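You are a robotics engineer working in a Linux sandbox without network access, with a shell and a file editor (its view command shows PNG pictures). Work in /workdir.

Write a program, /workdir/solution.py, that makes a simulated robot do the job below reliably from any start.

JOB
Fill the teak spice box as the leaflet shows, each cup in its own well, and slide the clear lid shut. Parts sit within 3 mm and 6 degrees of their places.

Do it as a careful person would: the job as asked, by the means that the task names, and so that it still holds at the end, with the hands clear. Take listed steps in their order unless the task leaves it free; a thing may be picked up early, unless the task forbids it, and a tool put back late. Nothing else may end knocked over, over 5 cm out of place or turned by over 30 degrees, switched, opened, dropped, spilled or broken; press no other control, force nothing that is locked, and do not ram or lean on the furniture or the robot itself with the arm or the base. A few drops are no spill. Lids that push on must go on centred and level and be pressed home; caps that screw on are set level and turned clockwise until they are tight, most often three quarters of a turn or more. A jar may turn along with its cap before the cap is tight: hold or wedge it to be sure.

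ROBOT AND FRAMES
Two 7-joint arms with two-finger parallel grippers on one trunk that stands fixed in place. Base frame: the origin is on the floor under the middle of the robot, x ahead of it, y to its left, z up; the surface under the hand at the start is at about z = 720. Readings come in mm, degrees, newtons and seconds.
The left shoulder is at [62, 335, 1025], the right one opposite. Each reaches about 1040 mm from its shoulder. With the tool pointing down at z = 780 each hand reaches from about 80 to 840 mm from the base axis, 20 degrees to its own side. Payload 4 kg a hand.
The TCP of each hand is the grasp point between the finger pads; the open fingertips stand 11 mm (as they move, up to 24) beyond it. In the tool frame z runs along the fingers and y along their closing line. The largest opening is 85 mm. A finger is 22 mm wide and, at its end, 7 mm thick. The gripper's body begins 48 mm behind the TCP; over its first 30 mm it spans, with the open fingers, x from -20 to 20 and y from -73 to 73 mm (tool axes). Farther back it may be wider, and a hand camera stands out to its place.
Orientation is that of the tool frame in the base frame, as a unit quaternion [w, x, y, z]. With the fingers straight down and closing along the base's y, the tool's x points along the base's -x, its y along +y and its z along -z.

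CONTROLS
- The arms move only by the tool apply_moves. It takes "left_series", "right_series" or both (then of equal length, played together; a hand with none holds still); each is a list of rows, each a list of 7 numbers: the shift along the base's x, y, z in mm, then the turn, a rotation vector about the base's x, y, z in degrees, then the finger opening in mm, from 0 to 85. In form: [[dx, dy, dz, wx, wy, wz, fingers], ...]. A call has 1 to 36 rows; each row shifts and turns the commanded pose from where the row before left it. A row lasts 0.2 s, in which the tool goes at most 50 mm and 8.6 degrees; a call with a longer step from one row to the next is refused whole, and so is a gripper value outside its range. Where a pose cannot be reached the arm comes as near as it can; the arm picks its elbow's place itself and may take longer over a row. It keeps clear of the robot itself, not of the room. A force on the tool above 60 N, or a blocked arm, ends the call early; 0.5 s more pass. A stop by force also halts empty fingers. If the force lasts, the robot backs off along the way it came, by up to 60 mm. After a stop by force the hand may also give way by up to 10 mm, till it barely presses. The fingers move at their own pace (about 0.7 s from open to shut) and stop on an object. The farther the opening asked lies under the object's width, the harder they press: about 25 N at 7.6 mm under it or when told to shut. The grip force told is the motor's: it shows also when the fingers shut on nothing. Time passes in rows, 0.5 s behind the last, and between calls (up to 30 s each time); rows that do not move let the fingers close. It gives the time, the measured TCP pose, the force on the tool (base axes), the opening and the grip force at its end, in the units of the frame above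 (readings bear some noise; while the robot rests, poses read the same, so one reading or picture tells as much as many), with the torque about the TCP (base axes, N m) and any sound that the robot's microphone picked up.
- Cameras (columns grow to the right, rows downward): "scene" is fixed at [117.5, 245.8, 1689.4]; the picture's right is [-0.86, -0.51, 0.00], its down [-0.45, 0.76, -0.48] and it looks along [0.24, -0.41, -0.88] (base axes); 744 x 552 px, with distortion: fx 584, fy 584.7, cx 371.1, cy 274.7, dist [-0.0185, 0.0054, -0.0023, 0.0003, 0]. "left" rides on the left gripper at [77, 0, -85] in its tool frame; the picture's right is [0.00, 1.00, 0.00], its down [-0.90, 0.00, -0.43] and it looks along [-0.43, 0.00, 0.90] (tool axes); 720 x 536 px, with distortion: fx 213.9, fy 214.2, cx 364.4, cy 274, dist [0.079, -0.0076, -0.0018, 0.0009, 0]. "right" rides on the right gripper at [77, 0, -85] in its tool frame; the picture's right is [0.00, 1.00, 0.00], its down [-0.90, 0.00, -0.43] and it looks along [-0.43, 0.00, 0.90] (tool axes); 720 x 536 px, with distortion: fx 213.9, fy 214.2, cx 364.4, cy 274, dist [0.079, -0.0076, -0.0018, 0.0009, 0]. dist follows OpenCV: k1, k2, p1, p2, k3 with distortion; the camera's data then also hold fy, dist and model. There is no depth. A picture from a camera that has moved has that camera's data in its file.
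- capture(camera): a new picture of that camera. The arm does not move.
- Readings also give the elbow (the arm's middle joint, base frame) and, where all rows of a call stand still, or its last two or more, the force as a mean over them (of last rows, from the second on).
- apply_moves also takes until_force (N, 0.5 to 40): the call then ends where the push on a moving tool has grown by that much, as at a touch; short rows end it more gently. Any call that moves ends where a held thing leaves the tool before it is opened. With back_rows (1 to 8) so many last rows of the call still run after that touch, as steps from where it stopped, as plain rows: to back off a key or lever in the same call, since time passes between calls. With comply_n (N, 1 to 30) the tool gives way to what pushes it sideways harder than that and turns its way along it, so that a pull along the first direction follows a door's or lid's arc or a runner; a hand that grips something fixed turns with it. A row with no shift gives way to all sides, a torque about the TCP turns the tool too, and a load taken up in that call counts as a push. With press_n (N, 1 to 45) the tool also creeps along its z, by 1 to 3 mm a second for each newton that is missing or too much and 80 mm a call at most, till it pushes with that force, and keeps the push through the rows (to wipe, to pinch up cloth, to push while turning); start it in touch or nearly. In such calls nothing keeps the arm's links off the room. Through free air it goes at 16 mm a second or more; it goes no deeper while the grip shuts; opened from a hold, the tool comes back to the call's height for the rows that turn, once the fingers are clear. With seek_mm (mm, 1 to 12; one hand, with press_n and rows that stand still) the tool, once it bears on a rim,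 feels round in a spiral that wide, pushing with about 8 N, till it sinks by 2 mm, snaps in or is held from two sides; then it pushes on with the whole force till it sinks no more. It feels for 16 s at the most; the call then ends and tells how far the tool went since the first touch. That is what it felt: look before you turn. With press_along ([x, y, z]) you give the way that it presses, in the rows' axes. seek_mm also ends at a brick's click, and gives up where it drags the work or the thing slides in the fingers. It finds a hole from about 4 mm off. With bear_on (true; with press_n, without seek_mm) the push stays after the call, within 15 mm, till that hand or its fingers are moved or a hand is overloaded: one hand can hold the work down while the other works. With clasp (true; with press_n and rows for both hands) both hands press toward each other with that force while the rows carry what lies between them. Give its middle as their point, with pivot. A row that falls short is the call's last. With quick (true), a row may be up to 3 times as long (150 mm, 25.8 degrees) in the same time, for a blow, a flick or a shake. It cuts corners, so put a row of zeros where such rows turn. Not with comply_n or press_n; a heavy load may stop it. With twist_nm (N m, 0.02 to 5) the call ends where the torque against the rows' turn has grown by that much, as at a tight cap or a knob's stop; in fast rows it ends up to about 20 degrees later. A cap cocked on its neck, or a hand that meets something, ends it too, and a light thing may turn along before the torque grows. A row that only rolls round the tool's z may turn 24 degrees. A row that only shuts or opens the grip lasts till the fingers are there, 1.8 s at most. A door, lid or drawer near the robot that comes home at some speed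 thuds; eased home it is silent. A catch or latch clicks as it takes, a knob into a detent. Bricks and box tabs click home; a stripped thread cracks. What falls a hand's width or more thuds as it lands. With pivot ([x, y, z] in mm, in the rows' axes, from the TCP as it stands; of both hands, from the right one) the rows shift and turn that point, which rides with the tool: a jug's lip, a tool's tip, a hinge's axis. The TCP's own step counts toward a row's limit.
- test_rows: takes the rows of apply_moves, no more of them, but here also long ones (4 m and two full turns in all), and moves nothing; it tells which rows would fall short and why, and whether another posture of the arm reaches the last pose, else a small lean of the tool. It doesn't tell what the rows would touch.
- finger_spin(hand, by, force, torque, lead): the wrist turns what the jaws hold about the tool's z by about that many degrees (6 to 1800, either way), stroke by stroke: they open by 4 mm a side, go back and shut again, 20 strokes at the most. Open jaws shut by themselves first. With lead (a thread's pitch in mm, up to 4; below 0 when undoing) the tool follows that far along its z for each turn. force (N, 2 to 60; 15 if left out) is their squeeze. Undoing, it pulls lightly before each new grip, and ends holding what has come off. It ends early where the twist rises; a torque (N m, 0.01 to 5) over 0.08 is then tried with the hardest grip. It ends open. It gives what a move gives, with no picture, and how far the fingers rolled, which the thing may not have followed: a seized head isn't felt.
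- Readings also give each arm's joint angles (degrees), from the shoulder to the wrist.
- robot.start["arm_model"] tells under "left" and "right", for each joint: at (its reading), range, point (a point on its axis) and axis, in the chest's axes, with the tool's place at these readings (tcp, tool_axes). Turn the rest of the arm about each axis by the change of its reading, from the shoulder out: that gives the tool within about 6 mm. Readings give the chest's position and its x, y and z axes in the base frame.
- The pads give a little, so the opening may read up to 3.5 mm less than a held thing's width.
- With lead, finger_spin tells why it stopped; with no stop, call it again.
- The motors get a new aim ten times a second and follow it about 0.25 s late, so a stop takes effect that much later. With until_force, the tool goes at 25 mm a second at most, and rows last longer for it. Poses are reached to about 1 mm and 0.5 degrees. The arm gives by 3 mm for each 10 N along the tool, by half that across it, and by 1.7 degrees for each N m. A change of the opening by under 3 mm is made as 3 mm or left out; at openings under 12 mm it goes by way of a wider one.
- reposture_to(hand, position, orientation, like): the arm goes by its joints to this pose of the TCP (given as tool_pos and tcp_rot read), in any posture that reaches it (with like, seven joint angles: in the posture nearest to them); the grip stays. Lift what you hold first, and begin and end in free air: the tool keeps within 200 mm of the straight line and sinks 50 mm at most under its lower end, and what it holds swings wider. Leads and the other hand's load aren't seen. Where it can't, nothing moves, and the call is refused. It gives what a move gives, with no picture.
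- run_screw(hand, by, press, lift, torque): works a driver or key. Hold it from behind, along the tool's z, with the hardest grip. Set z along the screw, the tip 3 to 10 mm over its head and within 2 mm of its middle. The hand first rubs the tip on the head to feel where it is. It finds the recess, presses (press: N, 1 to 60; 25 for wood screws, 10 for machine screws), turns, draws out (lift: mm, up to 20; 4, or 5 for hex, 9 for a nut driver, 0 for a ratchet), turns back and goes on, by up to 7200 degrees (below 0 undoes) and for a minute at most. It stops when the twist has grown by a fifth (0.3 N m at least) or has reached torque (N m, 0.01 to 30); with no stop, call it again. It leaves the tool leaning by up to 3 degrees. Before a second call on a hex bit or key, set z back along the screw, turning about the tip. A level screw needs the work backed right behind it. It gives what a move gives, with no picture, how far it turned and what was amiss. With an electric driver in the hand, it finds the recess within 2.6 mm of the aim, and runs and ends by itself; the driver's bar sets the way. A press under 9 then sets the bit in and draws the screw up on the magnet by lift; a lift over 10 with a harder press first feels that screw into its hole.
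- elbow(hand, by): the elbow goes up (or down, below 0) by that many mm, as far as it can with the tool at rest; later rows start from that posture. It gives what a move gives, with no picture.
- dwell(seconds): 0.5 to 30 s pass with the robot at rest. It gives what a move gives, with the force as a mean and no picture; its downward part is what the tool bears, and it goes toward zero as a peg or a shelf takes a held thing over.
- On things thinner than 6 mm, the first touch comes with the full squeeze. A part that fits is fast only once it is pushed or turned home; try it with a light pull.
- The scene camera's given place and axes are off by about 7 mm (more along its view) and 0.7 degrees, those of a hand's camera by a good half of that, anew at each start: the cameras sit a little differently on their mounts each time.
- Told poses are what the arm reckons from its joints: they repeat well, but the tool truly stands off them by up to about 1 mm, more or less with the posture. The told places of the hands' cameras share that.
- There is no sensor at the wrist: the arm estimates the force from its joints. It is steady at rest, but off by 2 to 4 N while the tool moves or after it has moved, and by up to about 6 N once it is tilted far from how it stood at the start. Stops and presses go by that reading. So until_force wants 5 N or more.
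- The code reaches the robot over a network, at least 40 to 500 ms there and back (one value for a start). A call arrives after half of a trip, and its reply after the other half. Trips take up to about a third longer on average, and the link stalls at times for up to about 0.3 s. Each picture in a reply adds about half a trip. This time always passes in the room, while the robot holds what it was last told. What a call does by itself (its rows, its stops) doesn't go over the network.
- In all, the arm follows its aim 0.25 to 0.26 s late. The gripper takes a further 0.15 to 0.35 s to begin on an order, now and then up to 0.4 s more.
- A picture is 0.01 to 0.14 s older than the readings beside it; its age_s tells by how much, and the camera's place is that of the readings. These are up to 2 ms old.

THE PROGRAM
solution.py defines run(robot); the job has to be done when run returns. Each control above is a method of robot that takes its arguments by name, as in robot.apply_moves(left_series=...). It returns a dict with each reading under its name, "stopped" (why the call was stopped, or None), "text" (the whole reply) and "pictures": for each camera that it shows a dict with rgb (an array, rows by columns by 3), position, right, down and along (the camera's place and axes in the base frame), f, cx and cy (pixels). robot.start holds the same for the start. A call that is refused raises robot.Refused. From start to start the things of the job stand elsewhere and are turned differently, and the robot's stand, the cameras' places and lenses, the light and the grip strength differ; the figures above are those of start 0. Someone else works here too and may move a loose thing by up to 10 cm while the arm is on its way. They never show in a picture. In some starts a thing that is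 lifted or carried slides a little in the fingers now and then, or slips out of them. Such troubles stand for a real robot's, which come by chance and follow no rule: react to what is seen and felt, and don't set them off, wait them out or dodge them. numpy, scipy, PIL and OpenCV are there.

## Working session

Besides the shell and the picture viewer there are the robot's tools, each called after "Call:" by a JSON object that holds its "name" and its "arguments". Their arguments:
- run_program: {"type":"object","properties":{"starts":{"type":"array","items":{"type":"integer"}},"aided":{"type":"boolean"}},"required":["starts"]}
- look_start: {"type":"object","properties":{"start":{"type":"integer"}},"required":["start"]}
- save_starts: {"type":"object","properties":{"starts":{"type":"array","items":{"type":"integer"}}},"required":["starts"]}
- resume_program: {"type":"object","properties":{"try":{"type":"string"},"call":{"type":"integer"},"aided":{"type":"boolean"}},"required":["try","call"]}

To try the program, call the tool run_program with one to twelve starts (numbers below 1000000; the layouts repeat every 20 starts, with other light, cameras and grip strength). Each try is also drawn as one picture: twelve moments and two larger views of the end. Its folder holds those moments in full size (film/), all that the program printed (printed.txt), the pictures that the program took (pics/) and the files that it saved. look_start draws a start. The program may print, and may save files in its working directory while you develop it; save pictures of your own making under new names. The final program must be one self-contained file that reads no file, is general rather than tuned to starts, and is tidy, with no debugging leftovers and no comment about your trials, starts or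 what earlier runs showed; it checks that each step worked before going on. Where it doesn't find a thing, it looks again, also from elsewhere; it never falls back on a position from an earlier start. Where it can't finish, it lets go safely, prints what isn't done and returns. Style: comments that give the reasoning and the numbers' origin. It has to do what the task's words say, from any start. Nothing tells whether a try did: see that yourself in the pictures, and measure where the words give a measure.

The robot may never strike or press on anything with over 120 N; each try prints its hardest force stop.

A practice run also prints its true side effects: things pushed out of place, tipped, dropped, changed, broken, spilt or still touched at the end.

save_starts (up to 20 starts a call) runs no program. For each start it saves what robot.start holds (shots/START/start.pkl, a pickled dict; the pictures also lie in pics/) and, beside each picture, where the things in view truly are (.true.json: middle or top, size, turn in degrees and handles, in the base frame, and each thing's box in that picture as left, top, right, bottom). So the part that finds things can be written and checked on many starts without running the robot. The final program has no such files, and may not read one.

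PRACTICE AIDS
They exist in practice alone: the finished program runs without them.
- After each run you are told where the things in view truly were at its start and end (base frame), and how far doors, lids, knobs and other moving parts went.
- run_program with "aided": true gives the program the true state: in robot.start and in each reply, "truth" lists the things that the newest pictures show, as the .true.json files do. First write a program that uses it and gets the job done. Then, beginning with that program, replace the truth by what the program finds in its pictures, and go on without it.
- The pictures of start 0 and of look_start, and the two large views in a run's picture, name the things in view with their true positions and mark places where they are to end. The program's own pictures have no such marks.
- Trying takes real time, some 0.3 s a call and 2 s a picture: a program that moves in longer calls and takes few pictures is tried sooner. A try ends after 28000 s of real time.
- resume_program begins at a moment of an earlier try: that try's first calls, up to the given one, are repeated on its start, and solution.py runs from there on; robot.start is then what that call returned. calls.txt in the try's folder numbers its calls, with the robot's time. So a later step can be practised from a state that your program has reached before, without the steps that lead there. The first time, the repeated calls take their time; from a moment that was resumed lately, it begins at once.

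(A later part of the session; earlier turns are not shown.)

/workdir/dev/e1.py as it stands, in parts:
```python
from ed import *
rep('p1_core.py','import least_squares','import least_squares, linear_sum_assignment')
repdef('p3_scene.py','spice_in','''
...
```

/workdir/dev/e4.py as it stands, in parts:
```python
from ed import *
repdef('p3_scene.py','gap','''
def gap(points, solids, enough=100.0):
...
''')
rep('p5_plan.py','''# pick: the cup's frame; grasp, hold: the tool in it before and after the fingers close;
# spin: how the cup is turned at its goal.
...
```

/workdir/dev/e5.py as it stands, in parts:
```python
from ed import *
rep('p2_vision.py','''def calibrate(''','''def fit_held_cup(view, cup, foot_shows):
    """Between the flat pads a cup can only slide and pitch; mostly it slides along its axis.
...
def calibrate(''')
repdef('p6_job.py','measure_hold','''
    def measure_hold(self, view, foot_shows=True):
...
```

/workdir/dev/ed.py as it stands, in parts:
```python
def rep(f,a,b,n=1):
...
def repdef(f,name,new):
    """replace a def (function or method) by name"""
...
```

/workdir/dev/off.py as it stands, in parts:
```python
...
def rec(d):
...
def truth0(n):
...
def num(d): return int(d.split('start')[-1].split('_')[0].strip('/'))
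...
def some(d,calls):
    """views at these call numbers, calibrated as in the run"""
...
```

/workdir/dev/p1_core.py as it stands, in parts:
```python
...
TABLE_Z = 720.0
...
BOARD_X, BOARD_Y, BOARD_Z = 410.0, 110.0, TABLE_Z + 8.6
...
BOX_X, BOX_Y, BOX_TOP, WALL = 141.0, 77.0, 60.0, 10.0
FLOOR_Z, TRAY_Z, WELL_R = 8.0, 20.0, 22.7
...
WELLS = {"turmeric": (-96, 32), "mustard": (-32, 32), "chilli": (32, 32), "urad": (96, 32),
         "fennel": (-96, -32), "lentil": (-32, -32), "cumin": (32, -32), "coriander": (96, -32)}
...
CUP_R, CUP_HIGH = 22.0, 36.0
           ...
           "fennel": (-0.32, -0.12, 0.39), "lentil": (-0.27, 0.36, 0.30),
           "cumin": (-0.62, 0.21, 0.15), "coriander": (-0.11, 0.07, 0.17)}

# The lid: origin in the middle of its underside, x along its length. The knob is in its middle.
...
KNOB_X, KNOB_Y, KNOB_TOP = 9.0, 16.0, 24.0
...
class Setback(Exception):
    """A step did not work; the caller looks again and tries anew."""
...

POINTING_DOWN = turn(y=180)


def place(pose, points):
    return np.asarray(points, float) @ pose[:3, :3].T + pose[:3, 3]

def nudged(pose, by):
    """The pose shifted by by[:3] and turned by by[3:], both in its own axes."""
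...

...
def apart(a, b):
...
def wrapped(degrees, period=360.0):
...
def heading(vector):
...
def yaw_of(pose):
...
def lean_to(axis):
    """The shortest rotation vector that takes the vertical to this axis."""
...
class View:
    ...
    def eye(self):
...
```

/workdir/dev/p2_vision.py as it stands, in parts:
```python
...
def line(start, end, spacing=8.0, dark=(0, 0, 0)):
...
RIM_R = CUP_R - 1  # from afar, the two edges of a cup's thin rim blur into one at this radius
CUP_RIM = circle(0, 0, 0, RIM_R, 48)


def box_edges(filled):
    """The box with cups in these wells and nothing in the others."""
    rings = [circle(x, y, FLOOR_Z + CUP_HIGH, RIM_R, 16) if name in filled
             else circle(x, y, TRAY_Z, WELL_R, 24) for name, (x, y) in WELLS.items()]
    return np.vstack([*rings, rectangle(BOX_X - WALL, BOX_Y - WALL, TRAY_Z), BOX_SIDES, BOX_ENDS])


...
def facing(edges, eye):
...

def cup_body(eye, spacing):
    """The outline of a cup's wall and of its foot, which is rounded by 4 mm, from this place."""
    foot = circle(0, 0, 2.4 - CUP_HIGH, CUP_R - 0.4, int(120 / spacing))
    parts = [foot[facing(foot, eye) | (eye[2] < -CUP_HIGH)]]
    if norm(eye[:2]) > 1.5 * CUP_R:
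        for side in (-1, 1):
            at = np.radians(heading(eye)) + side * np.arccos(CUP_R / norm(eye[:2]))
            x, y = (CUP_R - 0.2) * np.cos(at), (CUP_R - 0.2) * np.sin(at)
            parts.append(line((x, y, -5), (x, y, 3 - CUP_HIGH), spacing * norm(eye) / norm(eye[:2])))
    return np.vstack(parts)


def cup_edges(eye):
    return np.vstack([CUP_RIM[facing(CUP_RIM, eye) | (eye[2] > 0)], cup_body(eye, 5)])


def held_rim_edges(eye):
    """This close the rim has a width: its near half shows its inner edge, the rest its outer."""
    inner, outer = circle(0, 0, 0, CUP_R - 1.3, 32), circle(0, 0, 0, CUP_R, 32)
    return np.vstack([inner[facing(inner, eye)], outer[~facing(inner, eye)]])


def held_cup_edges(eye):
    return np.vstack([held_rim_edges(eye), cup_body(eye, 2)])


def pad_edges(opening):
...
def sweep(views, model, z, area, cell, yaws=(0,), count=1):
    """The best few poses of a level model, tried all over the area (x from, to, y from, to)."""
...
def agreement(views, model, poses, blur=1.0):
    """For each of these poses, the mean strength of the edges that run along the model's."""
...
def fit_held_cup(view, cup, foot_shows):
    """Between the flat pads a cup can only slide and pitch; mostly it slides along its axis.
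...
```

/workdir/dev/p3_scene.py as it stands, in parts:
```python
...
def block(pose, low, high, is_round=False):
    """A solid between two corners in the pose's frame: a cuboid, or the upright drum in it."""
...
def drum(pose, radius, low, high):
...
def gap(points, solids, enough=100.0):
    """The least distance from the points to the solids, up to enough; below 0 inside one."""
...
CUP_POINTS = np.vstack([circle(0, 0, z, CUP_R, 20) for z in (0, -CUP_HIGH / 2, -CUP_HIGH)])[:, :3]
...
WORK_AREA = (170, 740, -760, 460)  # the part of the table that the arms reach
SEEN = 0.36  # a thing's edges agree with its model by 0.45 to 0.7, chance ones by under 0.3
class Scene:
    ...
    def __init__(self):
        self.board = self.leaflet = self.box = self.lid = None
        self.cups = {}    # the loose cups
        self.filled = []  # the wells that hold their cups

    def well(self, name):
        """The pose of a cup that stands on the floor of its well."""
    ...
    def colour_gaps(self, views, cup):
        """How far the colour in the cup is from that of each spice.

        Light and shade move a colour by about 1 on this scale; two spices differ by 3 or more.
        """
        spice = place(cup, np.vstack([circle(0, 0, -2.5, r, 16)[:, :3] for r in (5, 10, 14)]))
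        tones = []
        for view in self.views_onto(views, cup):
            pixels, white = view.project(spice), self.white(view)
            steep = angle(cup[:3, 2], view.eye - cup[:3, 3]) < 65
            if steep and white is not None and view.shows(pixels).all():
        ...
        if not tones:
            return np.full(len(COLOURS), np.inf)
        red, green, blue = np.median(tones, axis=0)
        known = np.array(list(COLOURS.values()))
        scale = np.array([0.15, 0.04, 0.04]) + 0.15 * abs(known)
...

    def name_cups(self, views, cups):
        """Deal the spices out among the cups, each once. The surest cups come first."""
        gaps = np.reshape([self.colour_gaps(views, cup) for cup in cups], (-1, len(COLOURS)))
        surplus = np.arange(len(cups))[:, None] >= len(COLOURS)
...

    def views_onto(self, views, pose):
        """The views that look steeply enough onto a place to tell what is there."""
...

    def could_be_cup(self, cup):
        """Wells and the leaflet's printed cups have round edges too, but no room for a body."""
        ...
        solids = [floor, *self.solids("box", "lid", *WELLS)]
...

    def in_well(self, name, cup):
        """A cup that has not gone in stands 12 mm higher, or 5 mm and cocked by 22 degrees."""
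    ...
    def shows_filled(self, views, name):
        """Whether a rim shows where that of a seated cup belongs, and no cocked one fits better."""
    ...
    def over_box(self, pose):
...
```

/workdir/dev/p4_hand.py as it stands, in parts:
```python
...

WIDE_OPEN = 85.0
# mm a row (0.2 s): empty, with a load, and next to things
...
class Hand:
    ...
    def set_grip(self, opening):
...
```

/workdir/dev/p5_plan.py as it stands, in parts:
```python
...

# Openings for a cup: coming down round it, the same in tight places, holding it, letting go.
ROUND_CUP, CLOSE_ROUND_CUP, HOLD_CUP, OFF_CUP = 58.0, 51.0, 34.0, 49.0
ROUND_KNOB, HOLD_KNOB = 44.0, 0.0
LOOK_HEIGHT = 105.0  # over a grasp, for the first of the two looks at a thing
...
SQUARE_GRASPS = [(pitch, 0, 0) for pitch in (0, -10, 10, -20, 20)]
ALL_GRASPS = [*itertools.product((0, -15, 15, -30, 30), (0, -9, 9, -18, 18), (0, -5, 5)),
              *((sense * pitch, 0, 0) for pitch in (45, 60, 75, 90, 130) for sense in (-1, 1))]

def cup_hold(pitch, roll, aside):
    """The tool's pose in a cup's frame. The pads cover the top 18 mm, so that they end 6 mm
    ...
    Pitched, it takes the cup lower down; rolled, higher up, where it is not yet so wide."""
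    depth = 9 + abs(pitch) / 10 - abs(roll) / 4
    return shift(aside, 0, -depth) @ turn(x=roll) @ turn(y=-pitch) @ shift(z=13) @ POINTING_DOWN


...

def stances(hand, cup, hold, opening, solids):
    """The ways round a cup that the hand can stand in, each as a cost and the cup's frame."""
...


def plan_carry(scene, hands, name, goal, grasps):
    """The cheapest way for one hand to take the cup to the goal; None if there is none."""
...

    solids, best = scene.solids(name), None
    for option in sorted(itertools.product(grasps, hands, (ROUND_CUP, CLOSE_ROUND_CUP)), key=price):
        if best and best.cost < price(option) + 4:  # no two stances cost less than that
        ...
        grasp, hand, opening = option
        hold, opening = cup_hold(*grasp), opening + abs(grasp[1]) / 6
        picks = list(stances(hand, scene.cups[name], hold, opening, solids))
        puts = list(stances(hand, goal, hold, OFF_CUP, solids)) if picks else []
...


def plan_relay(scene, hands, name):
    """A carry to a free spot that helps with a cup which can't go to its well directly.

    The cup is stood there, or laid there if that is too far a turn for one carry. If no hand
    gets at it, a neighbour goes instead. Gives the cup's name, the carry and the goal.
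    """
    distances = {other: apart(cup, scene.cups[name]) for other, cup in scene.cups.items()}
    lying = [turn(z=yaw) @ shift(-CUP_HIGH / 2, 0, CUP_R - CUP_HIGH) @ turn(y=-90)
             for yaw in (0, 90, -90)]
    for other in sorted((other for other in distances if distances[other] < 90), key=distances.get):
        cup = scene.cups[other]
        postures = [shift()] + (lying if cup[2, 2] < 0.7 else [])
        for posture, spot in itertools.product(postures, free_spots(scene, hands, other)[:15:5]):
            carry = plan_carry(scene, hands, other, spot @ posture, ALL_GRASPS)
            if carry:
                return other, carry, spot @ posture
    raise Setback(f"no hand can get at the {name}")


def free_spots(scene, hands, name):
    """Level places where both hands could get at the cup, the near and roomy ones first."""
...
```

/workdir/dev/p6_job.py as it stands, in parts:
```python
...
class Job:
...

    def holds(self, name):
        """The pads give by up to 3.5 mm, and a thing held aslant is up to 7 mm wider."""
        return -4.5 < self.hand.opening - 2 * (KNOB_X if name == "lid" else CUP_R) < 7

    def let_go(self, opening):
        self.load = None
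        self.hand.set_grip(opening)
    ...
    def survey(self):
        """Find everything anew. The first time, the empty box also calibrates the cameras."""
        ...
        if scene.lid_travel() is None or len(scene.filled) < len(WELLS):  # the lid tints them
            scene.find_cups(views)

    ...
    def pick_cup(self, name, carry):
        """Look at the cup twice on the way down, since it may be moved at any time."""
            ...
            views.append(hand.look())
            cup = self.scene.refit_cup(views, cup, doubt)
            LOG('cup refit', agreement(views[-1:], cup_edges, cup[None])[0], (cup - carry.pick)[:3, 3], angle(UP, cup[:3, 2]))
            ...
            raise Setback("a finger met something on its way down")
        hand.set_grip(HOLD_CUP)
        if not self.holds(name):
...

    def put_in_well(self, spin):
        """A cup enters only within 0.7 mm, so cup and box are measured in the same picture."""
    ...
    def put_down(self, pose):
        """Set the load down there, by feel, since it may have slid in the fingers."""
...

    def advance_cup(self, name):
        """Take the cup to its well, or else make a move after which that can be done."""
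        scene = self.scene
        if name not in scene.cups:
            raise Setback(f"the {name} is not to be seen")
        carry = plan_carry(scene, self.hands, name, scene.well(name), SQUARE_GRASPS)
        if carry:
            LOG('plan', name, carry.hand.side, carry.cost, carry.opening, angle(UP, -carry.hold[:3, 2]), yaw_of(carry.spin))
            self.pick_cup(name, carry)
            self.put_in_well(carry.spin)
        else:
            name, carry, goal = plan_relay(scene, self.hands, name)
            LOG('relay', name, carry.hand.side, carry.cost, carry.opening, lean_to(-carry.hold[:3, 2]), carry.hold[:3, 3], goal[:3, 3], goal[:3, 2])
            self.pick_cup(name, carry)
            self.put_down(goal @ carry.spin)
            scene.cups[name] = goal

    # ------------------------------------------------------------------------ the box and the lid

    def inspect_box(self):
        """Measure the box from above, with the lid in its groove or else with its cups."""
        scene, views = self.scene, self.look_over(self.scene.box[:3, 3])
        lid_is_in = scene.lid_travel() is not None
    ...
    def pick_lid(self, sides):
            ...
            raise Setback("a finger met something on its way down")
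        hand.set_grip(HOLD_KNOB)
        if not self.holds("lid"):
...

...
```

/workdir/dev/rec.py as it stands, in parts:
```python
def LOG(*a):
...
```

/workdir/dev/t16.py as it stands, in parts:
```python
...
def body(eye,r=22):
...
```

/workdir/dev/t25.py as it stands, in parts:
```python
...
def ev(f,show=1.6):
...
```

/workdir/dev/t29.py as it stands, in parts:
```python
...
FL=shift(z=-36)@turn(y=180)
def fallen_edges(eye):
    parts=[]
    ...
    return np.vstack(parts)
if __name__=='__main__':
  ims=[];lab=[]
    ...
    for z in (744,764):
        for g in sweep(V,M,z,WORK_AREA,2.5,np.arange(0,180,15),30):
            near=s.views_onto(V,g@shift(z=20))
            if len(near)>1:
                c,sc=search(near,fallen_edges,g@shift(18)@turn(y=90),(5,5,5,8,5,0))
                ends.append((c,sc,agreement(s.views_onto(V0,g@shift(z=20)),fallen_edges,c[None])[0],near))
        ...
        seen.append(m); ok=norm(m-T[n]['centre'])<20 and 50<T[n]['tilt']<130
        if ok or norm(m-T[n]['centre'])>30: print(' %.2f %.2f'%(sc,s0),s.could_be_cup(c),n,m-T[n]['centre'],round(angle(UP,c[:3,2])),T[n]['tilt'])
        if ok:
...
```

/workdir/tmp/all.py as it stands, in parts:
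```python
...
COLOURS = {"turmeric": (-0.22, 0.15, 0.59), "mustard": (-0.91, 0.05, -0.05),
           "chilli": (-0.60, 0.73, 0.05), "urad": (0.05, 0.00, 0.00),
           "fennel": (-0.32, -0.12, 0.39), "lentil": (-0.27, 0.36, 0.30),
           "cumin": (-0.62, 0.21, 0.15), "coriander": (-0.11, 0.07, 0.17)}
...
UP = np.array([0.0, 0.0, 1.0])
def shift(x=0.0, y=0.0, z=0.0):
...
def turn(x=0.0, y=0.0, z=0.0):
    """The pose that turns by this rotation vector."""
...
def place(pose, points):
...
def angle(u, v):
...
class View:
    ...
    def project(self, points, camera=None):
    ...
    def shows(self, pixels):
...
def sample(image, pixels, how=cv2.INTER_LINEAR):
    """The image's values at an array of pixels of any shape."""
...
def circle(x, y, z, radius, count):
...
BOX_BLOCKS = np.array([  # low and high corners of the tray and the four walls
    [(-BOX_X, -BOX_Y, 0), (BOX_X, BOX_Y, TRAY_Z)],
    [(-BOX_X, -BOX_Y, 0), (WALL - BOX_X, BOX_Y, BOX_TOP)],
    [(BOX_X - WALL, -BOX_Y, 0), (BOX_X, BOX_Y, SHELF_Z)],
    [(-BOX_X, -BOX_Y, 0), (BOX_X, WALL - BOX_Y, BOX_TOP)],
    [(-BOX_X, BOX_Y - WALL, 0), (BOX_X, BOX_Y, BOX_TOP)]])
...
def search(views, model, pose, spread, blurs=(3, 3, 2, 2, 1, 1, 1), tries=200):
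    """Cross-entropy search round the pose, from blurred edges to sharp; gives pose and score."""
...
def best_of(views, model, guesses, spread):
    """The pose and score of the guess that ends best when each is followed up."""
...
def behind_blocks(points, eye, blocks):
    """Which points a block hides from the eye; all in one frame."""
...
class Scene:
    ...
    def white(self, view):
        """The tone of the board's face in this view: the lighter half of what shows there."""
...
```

View /workdir/tmp/v.png

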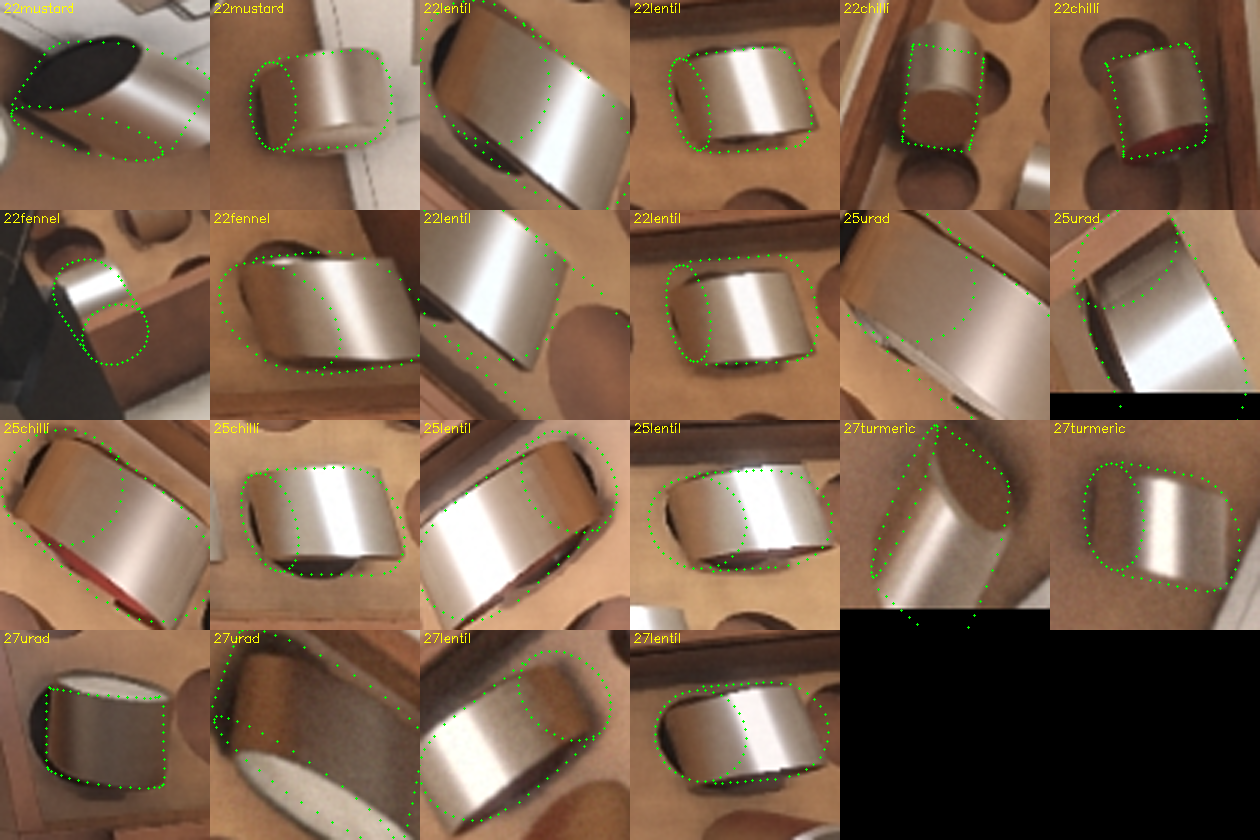

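```bash
cd /workdir/dev; python3 - <<'E'
s=open('t29.py').read()
s=s.replace("c,sc=search(near,fallen_edges,g@shift(18)@turn(y=90),(5,5,5,8,5,0))","c,sc=best_of(near,fallen_edges,[g@turn(z=y)@shift(18)@turn(y=90) for y in(0,90,180,270)],(4,4,4,6,8,0))").replace("np.arange(0,180,15),30)","np.arange(0,180,15),20)").replace("if __name__","if len(sys.argv)>1: fallen_edges=cup_edges\nif __name__")
s=s.replace("round(angle(UP,c[:3,2])),T[n]['tilt'])","round(angle(UP,c[:3,2])),T[n]['tilt'],*([tone(s,V,c),tone(s,V,c@FL),COLOURS[n]] if ok else []))")
s=s.replace("def fallen_edges",'''def tone(s,V,cup):
    sp=place(cup,np.vstack([circle(0, 0, -1, r, 16)[:, :3] for r in (5, 10, 14)])); sp=sp[sp[:,2]>cup[2,3]-4]; R=[]
    for v in V:
        w=s.white(v)
        if w is not None and v.shows(v.project(sp)).all() and angle(cup[:3,2],v.eye-cup[:3,3])<68 and not behind_blocks(place(inv(s.box),[cup[:3,3]]),place(inv(s.box),v.eye),BOX_BLOCKS[1:])[0]:
            a=sample(v.tone,v.project(sp)); r,g,b=np.median(a,0)-w; R.append([(r+g+b)/3,r-g,g-b])
    return f'{len(R)}:{np.median(R,0)}' if R else None
def fallen_edges''')
open('t29.py','w').write(s)
E
python3 t29.py c | grep -v "^\[0" | cut -c1-60;  python3 t29.py | grep -v "^\[0"
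```

```text
012_start22 10.876692771911621
 0.38 0.05 True chilli [ 1.5  -0.64 -2.19] 92 90 3:[-0.81  0
 0.43 0.15 True lentil [ 2.18 -0.33 -1.4 ] 91 90 None None (
 0.36 0.09 True fennel [-3.27  5.07 14.27] 88 90 None None (
 0.34 0.18 False fennel [ 2.37  1.19 -6.85] 116 90 None 3:[-
 0.39 0.35 False lentil [-16.53  49.17 -13.44] 82 90
 0.38 0.36 True chilli [  -1.93 -377.28   -2.62] 101 90
 0.30 0.29 False chilli [ -50.35 -402.94  -26.65] 106 90
012_start25 11.092592477798462
 0.43 0.08 True urad [-1.8   1.23  2.85] 89 90 None None (0.
 0.47 0.15 True lentil [ 0.51 -0.09 -0.49] 86 90 None None (
 0.44 0.15 True chilli [-2.3   3.37  2.6 ] 89 90 None None (
 0.35 0.30 True urad [ 35.9  -12.93   7.54] 81 90
 0.33 0.30 False chilli [  3.57  55.05 -12.5 ] 62 90
 0.16 0.12 False lentil [ 34.3   34.88 -22.06] 110 90
012_start27 10.397027969360352
 0.51 0.11 True urad [ 0.96 -0.73 -2.67] 70 67 1:[0.   0.01 
 0.31 0.00 False turmeric [-0.76  3.2  -7.37] 81 90 2:[-0.86
 0.43 0.14 True lentil [-1.26  1.14 -2.61] 91 90 None None (
 0.21 0.08 False lentil [ 27.6  -36.72 -19.56] 104 90
 0.27 0.22 False mustard [ -0.58  65.31 -29.02] 94 159
 0.41 0.37 False lentil [ -6.79 -58.75 -10.39] 73 90
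012_start22 10.948816776275635
 0.42 0.05 True chilli [ 0.87  0.17 -1.52] 88 90 1:[-1.14  0.52 -0.04] 3:[-0.81  0.31  0.18] (-0.6, 0.73, 0.05)
 0.41 0.07 True fennel [-0.83 -0.16 -0.52] 90 90 None None (-0.32, -0.12, 0.39)
 0.46 0.15 True lentil [ 1.82 -0.51 -1.09] 91 90 None None (-0.27, 0.36, 0.3)
 0.30 0.21 False lentil [  1.66 -47.89 -21.  ] 75 90
 0.30 0.24 False lentil [ -9.03  49.98 -17.43] 67 90
012_start25 12.370036363601685
 0.47 0.10 True urad [-0.02 -0.88  0.48] 92 90 None None (0.05, 0.0, 0.0)
 0.52 0.19 True lentil [ 1.24  0.05 -1.  ] 92 90 None None (-0.27, 0.36, 0.3)
 0.46 0.15 True chilli [-0.5  -0.52  0.07] 92 90 None None (-0.6, 0.73, 0.05)
 0.23 0.10 True urad [36.9  -4.86  2.72] 82 90
 0.31 0.25 False lentil [ -3.53 -49.9  -16.36] 73 90
012_start27 12.262088060379028
 0.49 0.11 True urad [ 0.06 -2.   -4.63] 68 67 1:[0. 0. 0.] None (0.05, 0.0, 0.0)
 0.47 0.17 True lentil [ 0.38  1.42 -3.06] 92 90 None None (-0.27, 0.36, 0.3)
 0.30 0.02 True turmeric [-1.14  2.75 -5.79] 96 90 1:[-0.7   0.27  0.53] 1:[-0.87  0.24  0.14] (-0.22, 0.15, 0.59)
 0.27 0.22 False lentil [-13.24  57.2  -25.37] 65 90
 0.16 0.11 False lentil [ 31.37 -35.55 -17.6 ] 77 90
 0.26 0.23 False mustard [ -0.49  65.65 -30.  ] 95 159
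```

View /workdir/tmp/v.png

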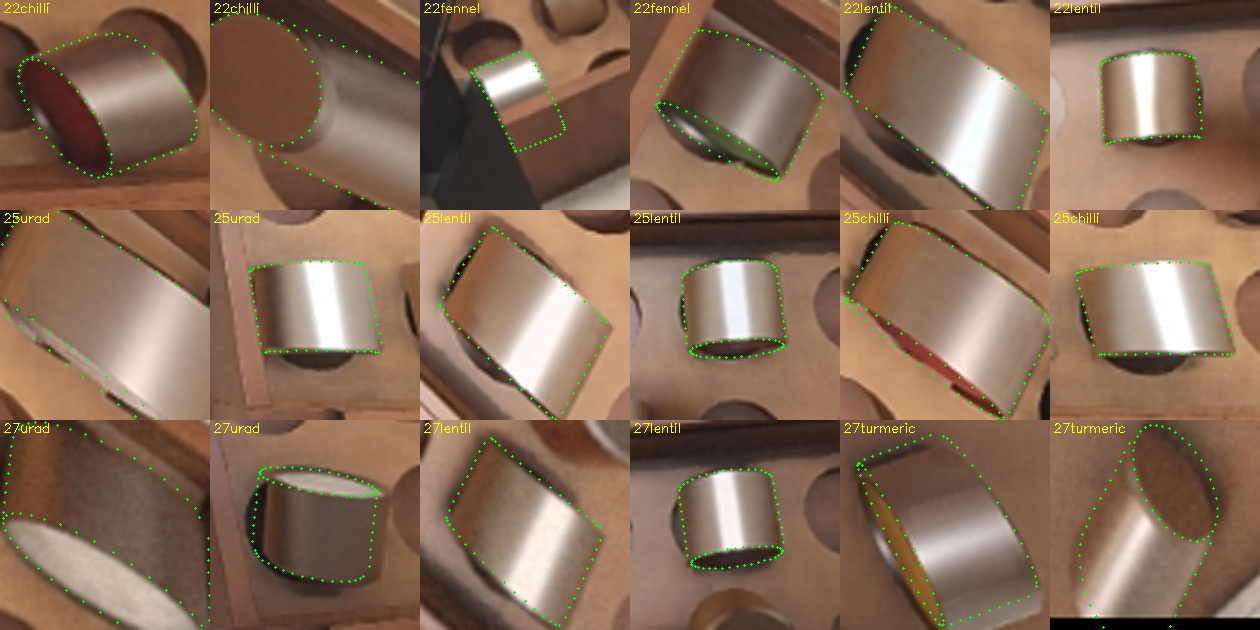

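```bash
cd /workdir/dev; cat > e6.py <<'E'
from ed import *
rep('p1_core.py','''"coriander": (-0.11, 0.07, 0.17)}''','''"coriander": (-0.11, 0.07, 0.17)}
UNDERSIDE_COLOUR = (-0.60, 0.08, 0.04)  # the steel of a cup that is upside down''')
rep('p1_core.py','''POINTING_DOWN = turn(y=180)
''','''POINTING_DOWN = turn(y=180)
# A cup in another posture, in the frame of one that stands on the same spot.
UPSIDE_DOWN = shift(z=-CUP_HIGH) @ turn(y=180)
ON_ITS_SIDE = shift(-CUP_HIGH / 2, 0, CUP_R - CUP_HIGH) @ turn(y=-90)
''')
repdef('p2_vision.py','cup_body','''
def cup_sides(eye, top, spacing):
    """The two lines where a cup's wall turns away from the eye."""
    sides = []
    for side in (-1, 1) if norm(eye[:2]) > 1.5 * CUP_R else ():
        at = np.radians(heading(eye)) + side * np.arccos(CUP_R / norm(eye[:2]))
        x, y = (CUP_R - 0.2) * np.cos(at), (CUP_R - 0.2) * np.sin(at)
        sides.append(line((x, y, top), (x, y, 3 - CUP_HIGH), spacing * norm(eye) / norm(eye[:2])))
    return sides
''')
repdef('p2_vision.py','cup_edges','''
def cup_edges(eye):
    """From the side or from below, the rim shows its outer edge and the foot its flat."""
    if angle(UP, eye) < 62:
        return np.vstack([CUP_RIM, CUP_FOOT[facing(CUP_FOOT, eye)][::2], *cup_sides(eye, -5, 5)])
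    return np.vstack([CUP_LIP[facing(CUP_LIP, eye) | (eye[2] > 40)], *cup_sides(eye, -1, 3.5),
                      CUP_SOLE[facing(CUP_SOLE, eye) | (eye[2] < -40 - CUP_HIGH)]])
''')
repdef('p2_vision.py','held_rim_edges','''
def held_rim_edges(eye):
    """This close the rim has a width: its near half shows its inner edge, the rest its outer."""
    near = facing(CUP_MOUTH, eye)
    return np.vstack([CUP_MOUTH[near], CUP_LIP[~near]])
''')
repdef('p2_vision.py','held_cup_edges','''
def held_cup_edges(eye):
    return np.vstack([held_rim_edges(eye), CUP_FOOT[facing(CUP_FOOT, eye)], *cup_sides(eye, -5, 2)])
''')
rep('p2_vision.py','''CUP_RIM = circle(0, 0, 0, RIM_R, 48)
''','''CUP_RIM = circle(0, 0, 0, RIM_R, 48)
CUP_MOUTH, CUP_LIP = circle(0, 0, 0, CUP_R - 1.3, 34), circle(0, 0, 0, CUP_R, 34)
# The foot is rounded by 4 mm: its outline from above, and the border of its flat.
CUP_FOOT = circle(0, 0, 2.4 - CUP_HIGH, CUP_R - 0.4, 56)
CUP_SOLE = circle(0, 0, 1 - CUP_HIGH, CUP_R - 1.3, 36)
# A lying cup roughly, for sweeping: the crests of its ends, and its sides.
LYING_CUP = np.vstack([edge for s in (-1, 1) for edge in (
    line((s * 17, -13, 6), (s * 17, 13, 6), 3), line((-15, s * 22, -10), (15, s * 22, -10), 5))])
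''')
rep('p3_scene.py','''        """How far the colour in the cup is from that of each spice.
''','''        """How far the colour in the cup is from each spice's, and last from an underside's.
''')
rep('p3_scene.py','np.full(len(COLOURS), np.inf)','np.full(len(COLOURS) + 1, np.inf)')
rep('p3_scene.py','np.array(list(COLOURS.values()))','np.array([*COLOURS.values(), UNDERSIDE_COLOUR])')
rep('p3_scene.py','[self.colour_gaps(views, cup) for','[self.colour_gaps(views, cup)[:-1] for')
rep('p3_scene.py','''        self.filled = []  # the wells that hold their cups
''','''        self.filled = []  # the wells that hold their cups
        self.first_views, self.first_cups = [], []  # how things looked before any could fall
''')
repdef('p3_scene.py','could_be_cup','''
    def could_be_cup(self, cup, others):
        """Wells and the leaflet's printed cups have round edges too, but no room for a body."""
        solids = [block(self.box, (-BOX_X, -BOX_Y, -50), (BOX_X, BOX_Y, FLOOR_Z)),
                  *self.solids("box", "lid", *WELLS)]
        middle = shift(z=-CUP_HIGH / 2)
        return (all(apart(cup @ middle, other @ middle) > 30 for other in others)
                and gap(place(cup, CUP_POINTS), solids, 0) > -9)
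''')
repdef('p3_scene.py','find_cups','''
    def standing_cups(self, views):
        """Cups in the wells, and cups standing on the table, the board, the tray or seated ones."""
        cups = [self.well(name) for name in WELLS if self.shows_filled(views, name)]
        ends = []
        for z in TABLE_Z, BOARD_Z, BOARD_Z + TRAY_Z - 3, BOARD_Z + FLOOR_Z + CUP_HIGH:
            for guess in sweep(views, CUP_RIM, z + CUP_HIGH, WORK_AREA, 2, count=24):
                near = self.views_onto(views, guess)
                known = cups + [cup for cup, score in ends if score > SEEN + 0.1]
                if len(near) > 1 and all(apart(guess, cup) > 12 for cup in known):
                    ends.append(search(near, cup_edges, guess, (4, 4, 4, 12, 12, 0)))
        for cup, score in sorted(ends, key=lambda end: -end[1]):
            if score > SEEN and cup[2, 2] > 0.7 and self.could_be_cup(cup, cups):
                LOG('cup', score, place(cup, [0, 0, -18]), angle(UP, cup[:3, 2]))
                cups.append(cup)
        return cups

    def lying_cups(self, views, others):
        """The steel mirrors what is round it, so a lying cup's edges are no stronger than chance
        ones. What tells them apart is that they were not there at first."""
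        ends, cups = [], []
        for z in np.array([TABLE_Z + 2, BOARD_Z + FLOOR_Z + 5]) + CUP_HIGH:
            for spot in sweep(views, LYING_CUP, z, WORK_AREA, 2.5, np.arange(0, 180, 15), 50):
                near = self.views_onto(views, spot)
                if len(near) > 1 and self.could_be_cup(spot @ ON_ITS_SIDE, others):
                    guesses = [spot @ turn(z=yaw) @ ON_ITS_SIDE for yaw in range(0, 360, 90)]
                    cup, score = best_of(near, cup_edges, guesses, (4, 4, 4, 6, 8, 0))
                    before = self.views_onto(self.first_views, spot)
                    if before and all(apart(spot, first) > 35 for first in self.first_cups):
                        score -= max(agreement(before, cup_edges, cup[None])[0], 0)
                    ends.append((cup, score))
        for cup, score in sorted(ends, key=lambda end: -end[1]):
            if score > SEEN / 2 and self.could_be_cup(cup, others + cups):
                LOG('lying', score, place(cup, [0, 0, -18]), cup[:3, 2])
                cups.append(cup)
        return cups

    def find_cups(self, views):
        """A fallen cup hides its spice; it goes by a missing one's name till it stands again."""
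        standing, fallen = [], []
        for cup in self.standing_cups(views):
            gaps = self.colour_gaps(views, cup)
            seated = any(self.in_well(name, cup) for name in self.filled)
            if gaps[-1] < min(*gaps[:-1], 2) and not seated:
                LOG('upside down', cup[:3, 3], gaps)
                fallen.append(cup @ UPSIDE_DOWN)
            else:
                standing.append(cup)
        found = self.name_cups(views, standing)
        if len(found) + len(fallen) < len(WELLS):
            fallen += self.lying_cups(views, [*found.values(), *fallen])
        found.update(zip([name for name in WELLS if name not in found], fallen))
        self.filled = [name for name, cup in found.items() if self.in_well(name, cup)]
        self.cups = {name: cup for name, cup in found.items() if name not in self.filled}
        if not self.first_views:
            self.first_views, self.first_cups = views, list(found.values())
''')
repdef('p3_scene.py','refit_cup','''
    def refit_cup(self, views, cup, doubt):
        """Pictures tell a cup's place well, but its height and lean only to 5 mm and 10 degrees.

        So it is taken to rest on the table or the board wherever that fits. It is then level,
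        unless it has its foot on the board's edge, which tips it by 11 to 28 degrees.
        """
        middle = place(cup, (0, 0, -CUP_HIGH / 2))
        lean = wrapped(angle(UP, cup[:3, 2]), 90)
        height_doubt, lean_doubt = 1, 2
        if not self.over_box(cup):
            if abs(lean) < (7 if 0 < self.off_board(middle) < 30 else 14):
                about = turn(z=heading(cup[:3, 2]))[:3, 1]
                cup = shift(*cup[:3, 3]) @ turn(*-lean * about) @ shift(*-cup[:3, 3]) @ cup
                lean_doubt = 0
            points = place(cup, CUP_POINTS)
            lowest = points[points[:, 2].argmin()]
            off_board = self.off_board(lowest if lean_doubt else middle)
            grounds = [TABLE_Z] * int(off_board > -4) + [BOARD_Z] * int(off_board < 4)
            sink = min(np.subtract(grounds, lowest[2]), key=abs)
            if abs(sink) < 7:
                cup, height_doubt = shift(z=sink) @ cup, 0
        # Search in a frame with a vertical z; a lying cup's direction is then its yaw.
        upright = shift(*cup[:3, 3])
        posture = inv(upright) @ cup
        spread = doubt, doubt, height_doubt, lean_doubt, lean_doubt, doubt * (abs(cup[2, 2]) < 0.7)
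        return search(views, cup_edges, upright, spread, posture=posture)[0]
''')
repdef('p2_vision.py','search','''
def search(views, model, pose, spread, blurs=(3, 3, 2, 2, 1, 1, 1), tries=200, posture=shift()):
    """Cross-entropy search round the pose, from blurred edges to sharp; gives pose and score.

    The spread is along and about the pose's axes. With a posture, the model lies so in it.
    """
    chance = np.random.default_rng(0)
    mean, scatter = np.zeros(6), np.diag(np.square(spread, dtype=float))
    for blur in blurs:
        steps = np.vstack([mean, chance.multivariate_normal(mean, scatter, tries)])
        poses = np.tile(np.eye(4), (len(steps), 1, 1))
        poses[:, :3, :3] = Rotation.from_rotvec(steps[:, 3:], degrees=True).as_matrix()
        poses[:, :3, 3] = steps[:, :3]
        scores = agreement(views, model, pose @ poses @ posture, blur)
        best = steps[np.argsort(-scores)[:tries // 10]]
        mean, scatter = best.mean(0), 0.8 * np.cov(best.T) + 0.2 * scatter
    pose = nudged(pose, mean) @ posture
    return pose, agreement(views, model, pose[None])[0]
''')
rep('p5_plan.py','''# Openings for a cup: coming down round it, the same in tight places, holding it, letting go.
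ROUND_CUP, CLOSE_ROUND_CUP, HOLD_CUP, OFF_CUP = 58.0, 51.0, 34.0, 49.0
ROUND_KNOB, HOLD_KNOB = 44.0, 0.0''','''# Openings: round a cup, round one in a tight place, off one in its well, round the knob.
ROUND_CUP, CLOSE_ROUND_CUP, OFF_CUP, ROUND_KNOB = 58.0, 52.0, 49.0, 44.0''')
rep('p5_plan.py','''              *((sense * pitch, 0, 0) for pitch in (45, 60, 75, 90, 130) for sense in (-1, 1))]''','''              *((sense * pitch, 0, 0) for pitch in (45, 60, 75, 135) for sense in (-1, 1)),
              *itertools.product((-90, 90), (0, 90), (0, -5, 5))]  # rolled by 90: by its ends''')
rep('p5_plan.py','abs(roll) / 4\n','7 * abs(np.sin(np.radians(2 * roll)))\n')
rep('p5_plan.py','(ROUND_CUP, CLOSE_ROUND_CUP)), key','(ROUND_CUP, CLOSE_ROUND_CUP, OFF_CUP - 1)), key')
rep('p5_plan.py','''        hold, opening = cup_hold(*grasp), opening + abs(grasp[1]) / 6
''','''        hold, roll = cup_hold(*grasp), abs(grasp[1])
        opening += CUP_HIGH - 2 * CUP_R if roll == 90 else roll / 6
''')
repdef('p5_plan.py','plan_relay','''
def plan_relay(scene, hands, name):
    """A carry to a free spot that helps with a cup which can't go to its well directly.

    One carry turns a cup by a quarter at most, and in a tight place not at all. If no hand
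    gets at the cup, a neighbour goes instead. Gives the cup's name, the carry and the goal.
    """
    distances = {other: apart(cup, scene.cups[name]) for other, cup in scene.cups.items()}
    for other in sorted((other for other in distances if distances[other] < 90), key=distances.get):
        cup, spots = scene.cups[other], free_spots(scene, hands, other)[:15:5]
        tries = [(cup, spot) for spot in spots if cup[2, 2] > -0.7]
        tries += [(cup, spot @ turn(z=yaw) @ ON_ITS_SIDE)
                  for spot in spots for yaw in (90, -90, 0) if cup[2, 2] < 0.7]
        tries += [(cup @ UPSIDE_DOWN, spot) for spot in spots if cup[2, 2] < -0.7]
        for start, goal in tries:
            carry = plan_carry(hands, start, goal, ALL_GRASPS, scene.solids(other))
            if carry:
                return other, carry, goal
    raise Setback(f"no hand can get at the {name}")
''')
rep('p5_plan.py','def plan_carry(scene, hands, name, goal, grasps):','def plan_carry(hands, cup, goal, grasps, solids):')
rep('p5_plan.py','solids, best = scene.solids(name), None','best = None')
rep('p5_plan.py','stances(hand, scene.cups[name], hold','stances(hand, cup, hold')
repdef('p6_job.py','advance_cup','''
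    def advance_cup(self, name):
        """Take the cup to its well, or else make a move after which that can be done."""
        scene = self.scene
        if name not in scene.cups:
            raise Setback(f"the {name} is not to be seen")
        carry = plan_carry(self.hands, scene.cups[name], scene.well(name), SQUARE_GRASPS,
                           scene.solids(name))
        if carry:
            LOG('plan', name, carry.hand.side, carry.cost, carry.opening, angle(UP, -carry.hold[:3, 2]), yaw_of(carry.spin))
            self.pick_cup(name, carry)
            self.put_in_well(carry.spin)
        else:
            self.relay(name)

    def relay(self, name):
        name, carry, goal = plan_relay(self.scene, self.hands, name)
        LOG('relay', name, carry.hand.side, carry.cost, carry.opening, lean_to(-carry.hold[:3, 2]), carry.hold[:3, 3], goal[:3, 3], goal[:3, 2])
        self.pick_cup(name, carry)
        self.put_down(goal @ carry.spin)
        self.survey()
''')
rep('p6_job.py','''            raise Setback(f"the {name} is not to be seen")
        carry =''','''            raise Setback(f"the {name} is not to be seen")
        over_well = [drum(scene.well(name), CUP_R + 2, -CUP_HIGH, 60)]
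        for other, cup in scene.cups.items():
            if other != name and gap(place(cup, CUP_POINTS), over_well) < 0:
                return self.relay(other)
        carry =''')
repdef('p6_job.py','holds','''
    def holds(self, name):
        """The pads give by up to 3.5 mm, and a thing held aslant is up to 7 mm wider."""
        least, most = (2 * KNOB_X, 2 * KNOB_X) if name == "lid" else (CUP_HIGH, 2 * CUP_R)
        return least - 4.5 < self.hand.opening < most + 7
''')
rep('p6_job.py','set_grip(HOLD_CUP)','set_grip(SHUT)'); rep('p6_job.py','set_grip(HOLD_KNOB)','set_grip(SHUT)')
rep('p4_hand.py','WIDE_OPEN = 85.0','SHUT, WIDE_OPEN = 0.0, 85.0')
E
python3 e6.py; python3 -c "
from t25 import *
ev(lambda v,c:(fit_held_cup(v,c,True),0))"; cat > t30.py <<'E'
from t28 import *
for d in ('012_start22','012_start25','012_start27'):
    s,V,T=scene(d); t0=time.time()
    dd=glob.glob('/workdir/runs/'+d)[0]; V0=some(d,[i for i,(n,k,o) in enumerate(rec(dd)) if n=='capture'][:10])
    s.first_views=V0; s.first_cups=[shift(*truth0(num(d))[n]['centre'])@shift(z=18) for n in WELLS]
    s.find_cups(V); print(d,time.time()-t0); hands=[V[0].hand,V[-1].hand]
    for n,c in s.cups.items():
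        m=place(c,[0,0,-18]); k=min(WELLS,key=lambda n:norm(m-T[n]['centre'])); t0=time.time()
        print(n,k,place(inv(s.box),m).round(),m-T[k]['centre'],round(angle(UP,c[:3,2])),T[k]['tilt'],end=' ')
        if c[2,2]<.7:
            try: o,ca,g=plan_relay(s,hands,n); print('->',o,ca.hand.side,round(ca.cost),ca.opening,lean_to(-ca.hold[:3,2]).round(),ca.hold[2,1].round(),g[:3,3],g[:3,2].round(),end=' ')
            except Setback as e: print(e,end=' ')
        print(round(time.time()-t0))
E
python3 t30.py | grep -v "^\[0\] \(seated\|cup\)"
```

```text
010_start46 263 urad err [-2.27 -0.25  2.96] true [ 1.6   0.39 -0.26] 6 lean 7.5 score 0.00
60 mean [-0.16  0.   -1.01  0.5 ] sd [0.56 0.37 0.85 0.9 ] med [-0.19  0.03 -1.07  0.7 ]
[0] upside down [633.9 -62.8 753.2] [5.  1.9 4.5 4.4 5.1 4.8 2.8 3.6 0.4]
[0] colours 4 {'mus': 3.2, 'ura': 0.8, 'cor': 0.1, 'cum': 0.4}
[0] lying 0.43 [ 696.1 -160.3  741.1] [-0.  1. -0.]
[0] lying 0.37 [ 516.9 -170.8  769.5] [ 0.3 -0.9  0. ]
[0] lying 0.31 [501.  -73.3 758.9] [1.  0.1 0. ]
012_start22 18.98057198524475
mustard lentil [-32. -32.  26.] [-1.92  0.72 -4.62] 0 90 0
urad urad [-51. 158.   7.] [ 0.42  0.17 -2.38] 2 0 0
coriander coriander [-239.  -67.   18.] [-0.05  0.59 -0.53] 1 0 0
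cumin cumin [-279.  122.   15.] [-0.38  0.27 -0.68] 19 20 0
turmeric turmeric [-94. 168.   7.] [ 0.5   0.77 -2.79] 177 180 -> turmeric left 33 58.0 [  0. 135.   0.] 0.0 [490.   42.  750.6] [-0. -1.  0.] 1
chilli mustard [  9. 221.  13.] [ 1.1  -0.33 -0.93] 91 90 -> chilli left 31 58.0 [  0. -90.   0.] 0.0 [490.   42.  750.6] [-0. -1.  0.] 6
fennel chilli [ 4. 42. 41.] [ 0.89  0.18 -1.5 ] 88 90 -> fennel left 40 50.0 [ 0. 90.  0.] 1.0 [ 310. -238.  742.] [-0. -1.  0.] 8
lentil fennel [-95.  34.  31.] [-1.01 -0.3  -0.07] 90 90 no hand can get at the lentil 20
[0] upside down [596.2   9.9 754.1] [4.8 2.4 4.3 4.7 5.3 4.5 2.4 3.5 0.3]
[0] upside down [621.3  46.7 755.2] [4.8 2.9 4.1 5.8 5.6 4.4 1.9 4.  1. ]
[0] upside down [ 475.8 -119.1  770.8] [4.8 2.8 4.9 2.  4.8 4.8 3.6 2.5 1.9]
[0] colours 5 {'ura': 1.4, 'cum': 0.4, 'fen': 0.1, 'cor': 0.2, 'mus': 3.0}
012_start25 7.396862506866455
urad lentil [-32. -32.  26.] [-0.98 -0.64 -3.53] 0 90 0
cumin cumin [-272.   72.   18.] [-0.66  0.52  0.34] 1 0 0
fennel fennel [-287.  -66.   18.] [-0.62 -0.13  0.2 ] 1 0 0
coriander coriander [-345.   -0.   17.] [-1.   -1.97 -0.99] 6 0 0
mustard urad [98. 31. 25.] [ 1.57  0.16 -4.1 ] 19 90 0
turmeric mustard [-98. 150.   7.] [-0.58  0.28 -1.87] 179 180 -> turmeric left 38 58.0 [  0. 135.   0.] 0.0 [450.  102.  750.6] [-0. -1.  0.] 1
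chilli turmeric [-134.  176.    8.] [-0.23  1.14 -0.8 ] 178 180 -> chilli left 34 58.0 [  0. 135.   0.] 0.0 [450.  102.  750.6] [-0. -1.  0.] 1
lentil chilli [32. 30. 24.] [ 1.48 -0.04 -5.75] 167 90 -> lentil left 6 58.0 [ 0. -0.  0.] 0.0 [ 290. -140.  756.] [0. 0. 1.] 11
[0] upside down [465.1 -78.7 776.5] [4.9 2.6 4.3 5.4 5.2 4.6 2.2 3.8 0.6]
[0] upside down [ 621.3 -125.9  754.2] [5.  2.  4.8 3.2 4.9 4.9 3.4 3.2 1.3]
[0] upside down [ 477.4 -212.9  772.1] [5.  2.5 4.2 5.7 5.5 4.6 2.2 4.1 0.7]
[0] colours 4 {'ura': 0.7, 'fen': 0.3, 'cor': 0.1, 'cum': 0.2}
[0] lying 0.29 [615.5  31.7 737. ] [ 0.3 -0.9 -0.1]
012_start27 18.377188205718994
urad lentil [-32. -32.  26.] [-1.12 -2.89 -4.54] 0 90 0
fennel fennel [-172. -171.    7.] [-1.95 -0.45 -2.05] 3 0 0
coriander coriander [-262.  -48.   18.] [-0.22  0.41 -1.03] 2 0 0
cumin cumin [-246.  101.   17.] [-0.22 -0.1  -1.39] 2 0 0
turmeric mustard [-34.  25.  31.] [-1.58  0.9  -2.19] 158 159 -> turmeric left 54 58.0 [  0. 135.   0.] 0.0 [ 290. -178.  742.] [-0. -1.  0.] 1
mustard chilli [ 28. 184.   8.] [-0.13  0.05 -1.75] 178 180 -> mustard right 36 58.0 [   0. -135.    0.] 0.0 [590. -82. 742.] [-0.  1.  0.] 2
chilli urad [95. 30. 27.] [-0.52 -2.85 -7.22] 155 67 -> chilli left 17 53.5 [ 8. 30.  0.] 0.0 [ 290. -280.  756.] [0. 0. 1.] 15
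lentil turmeric [-129.  191.    9.] [-1.54  2.67 -4.97] 96 90 -> lentil left 23 58.0 [ 0. 90.  0.] 0.0 [570.  42. 742.] [-0. -1.  0.] 6
```

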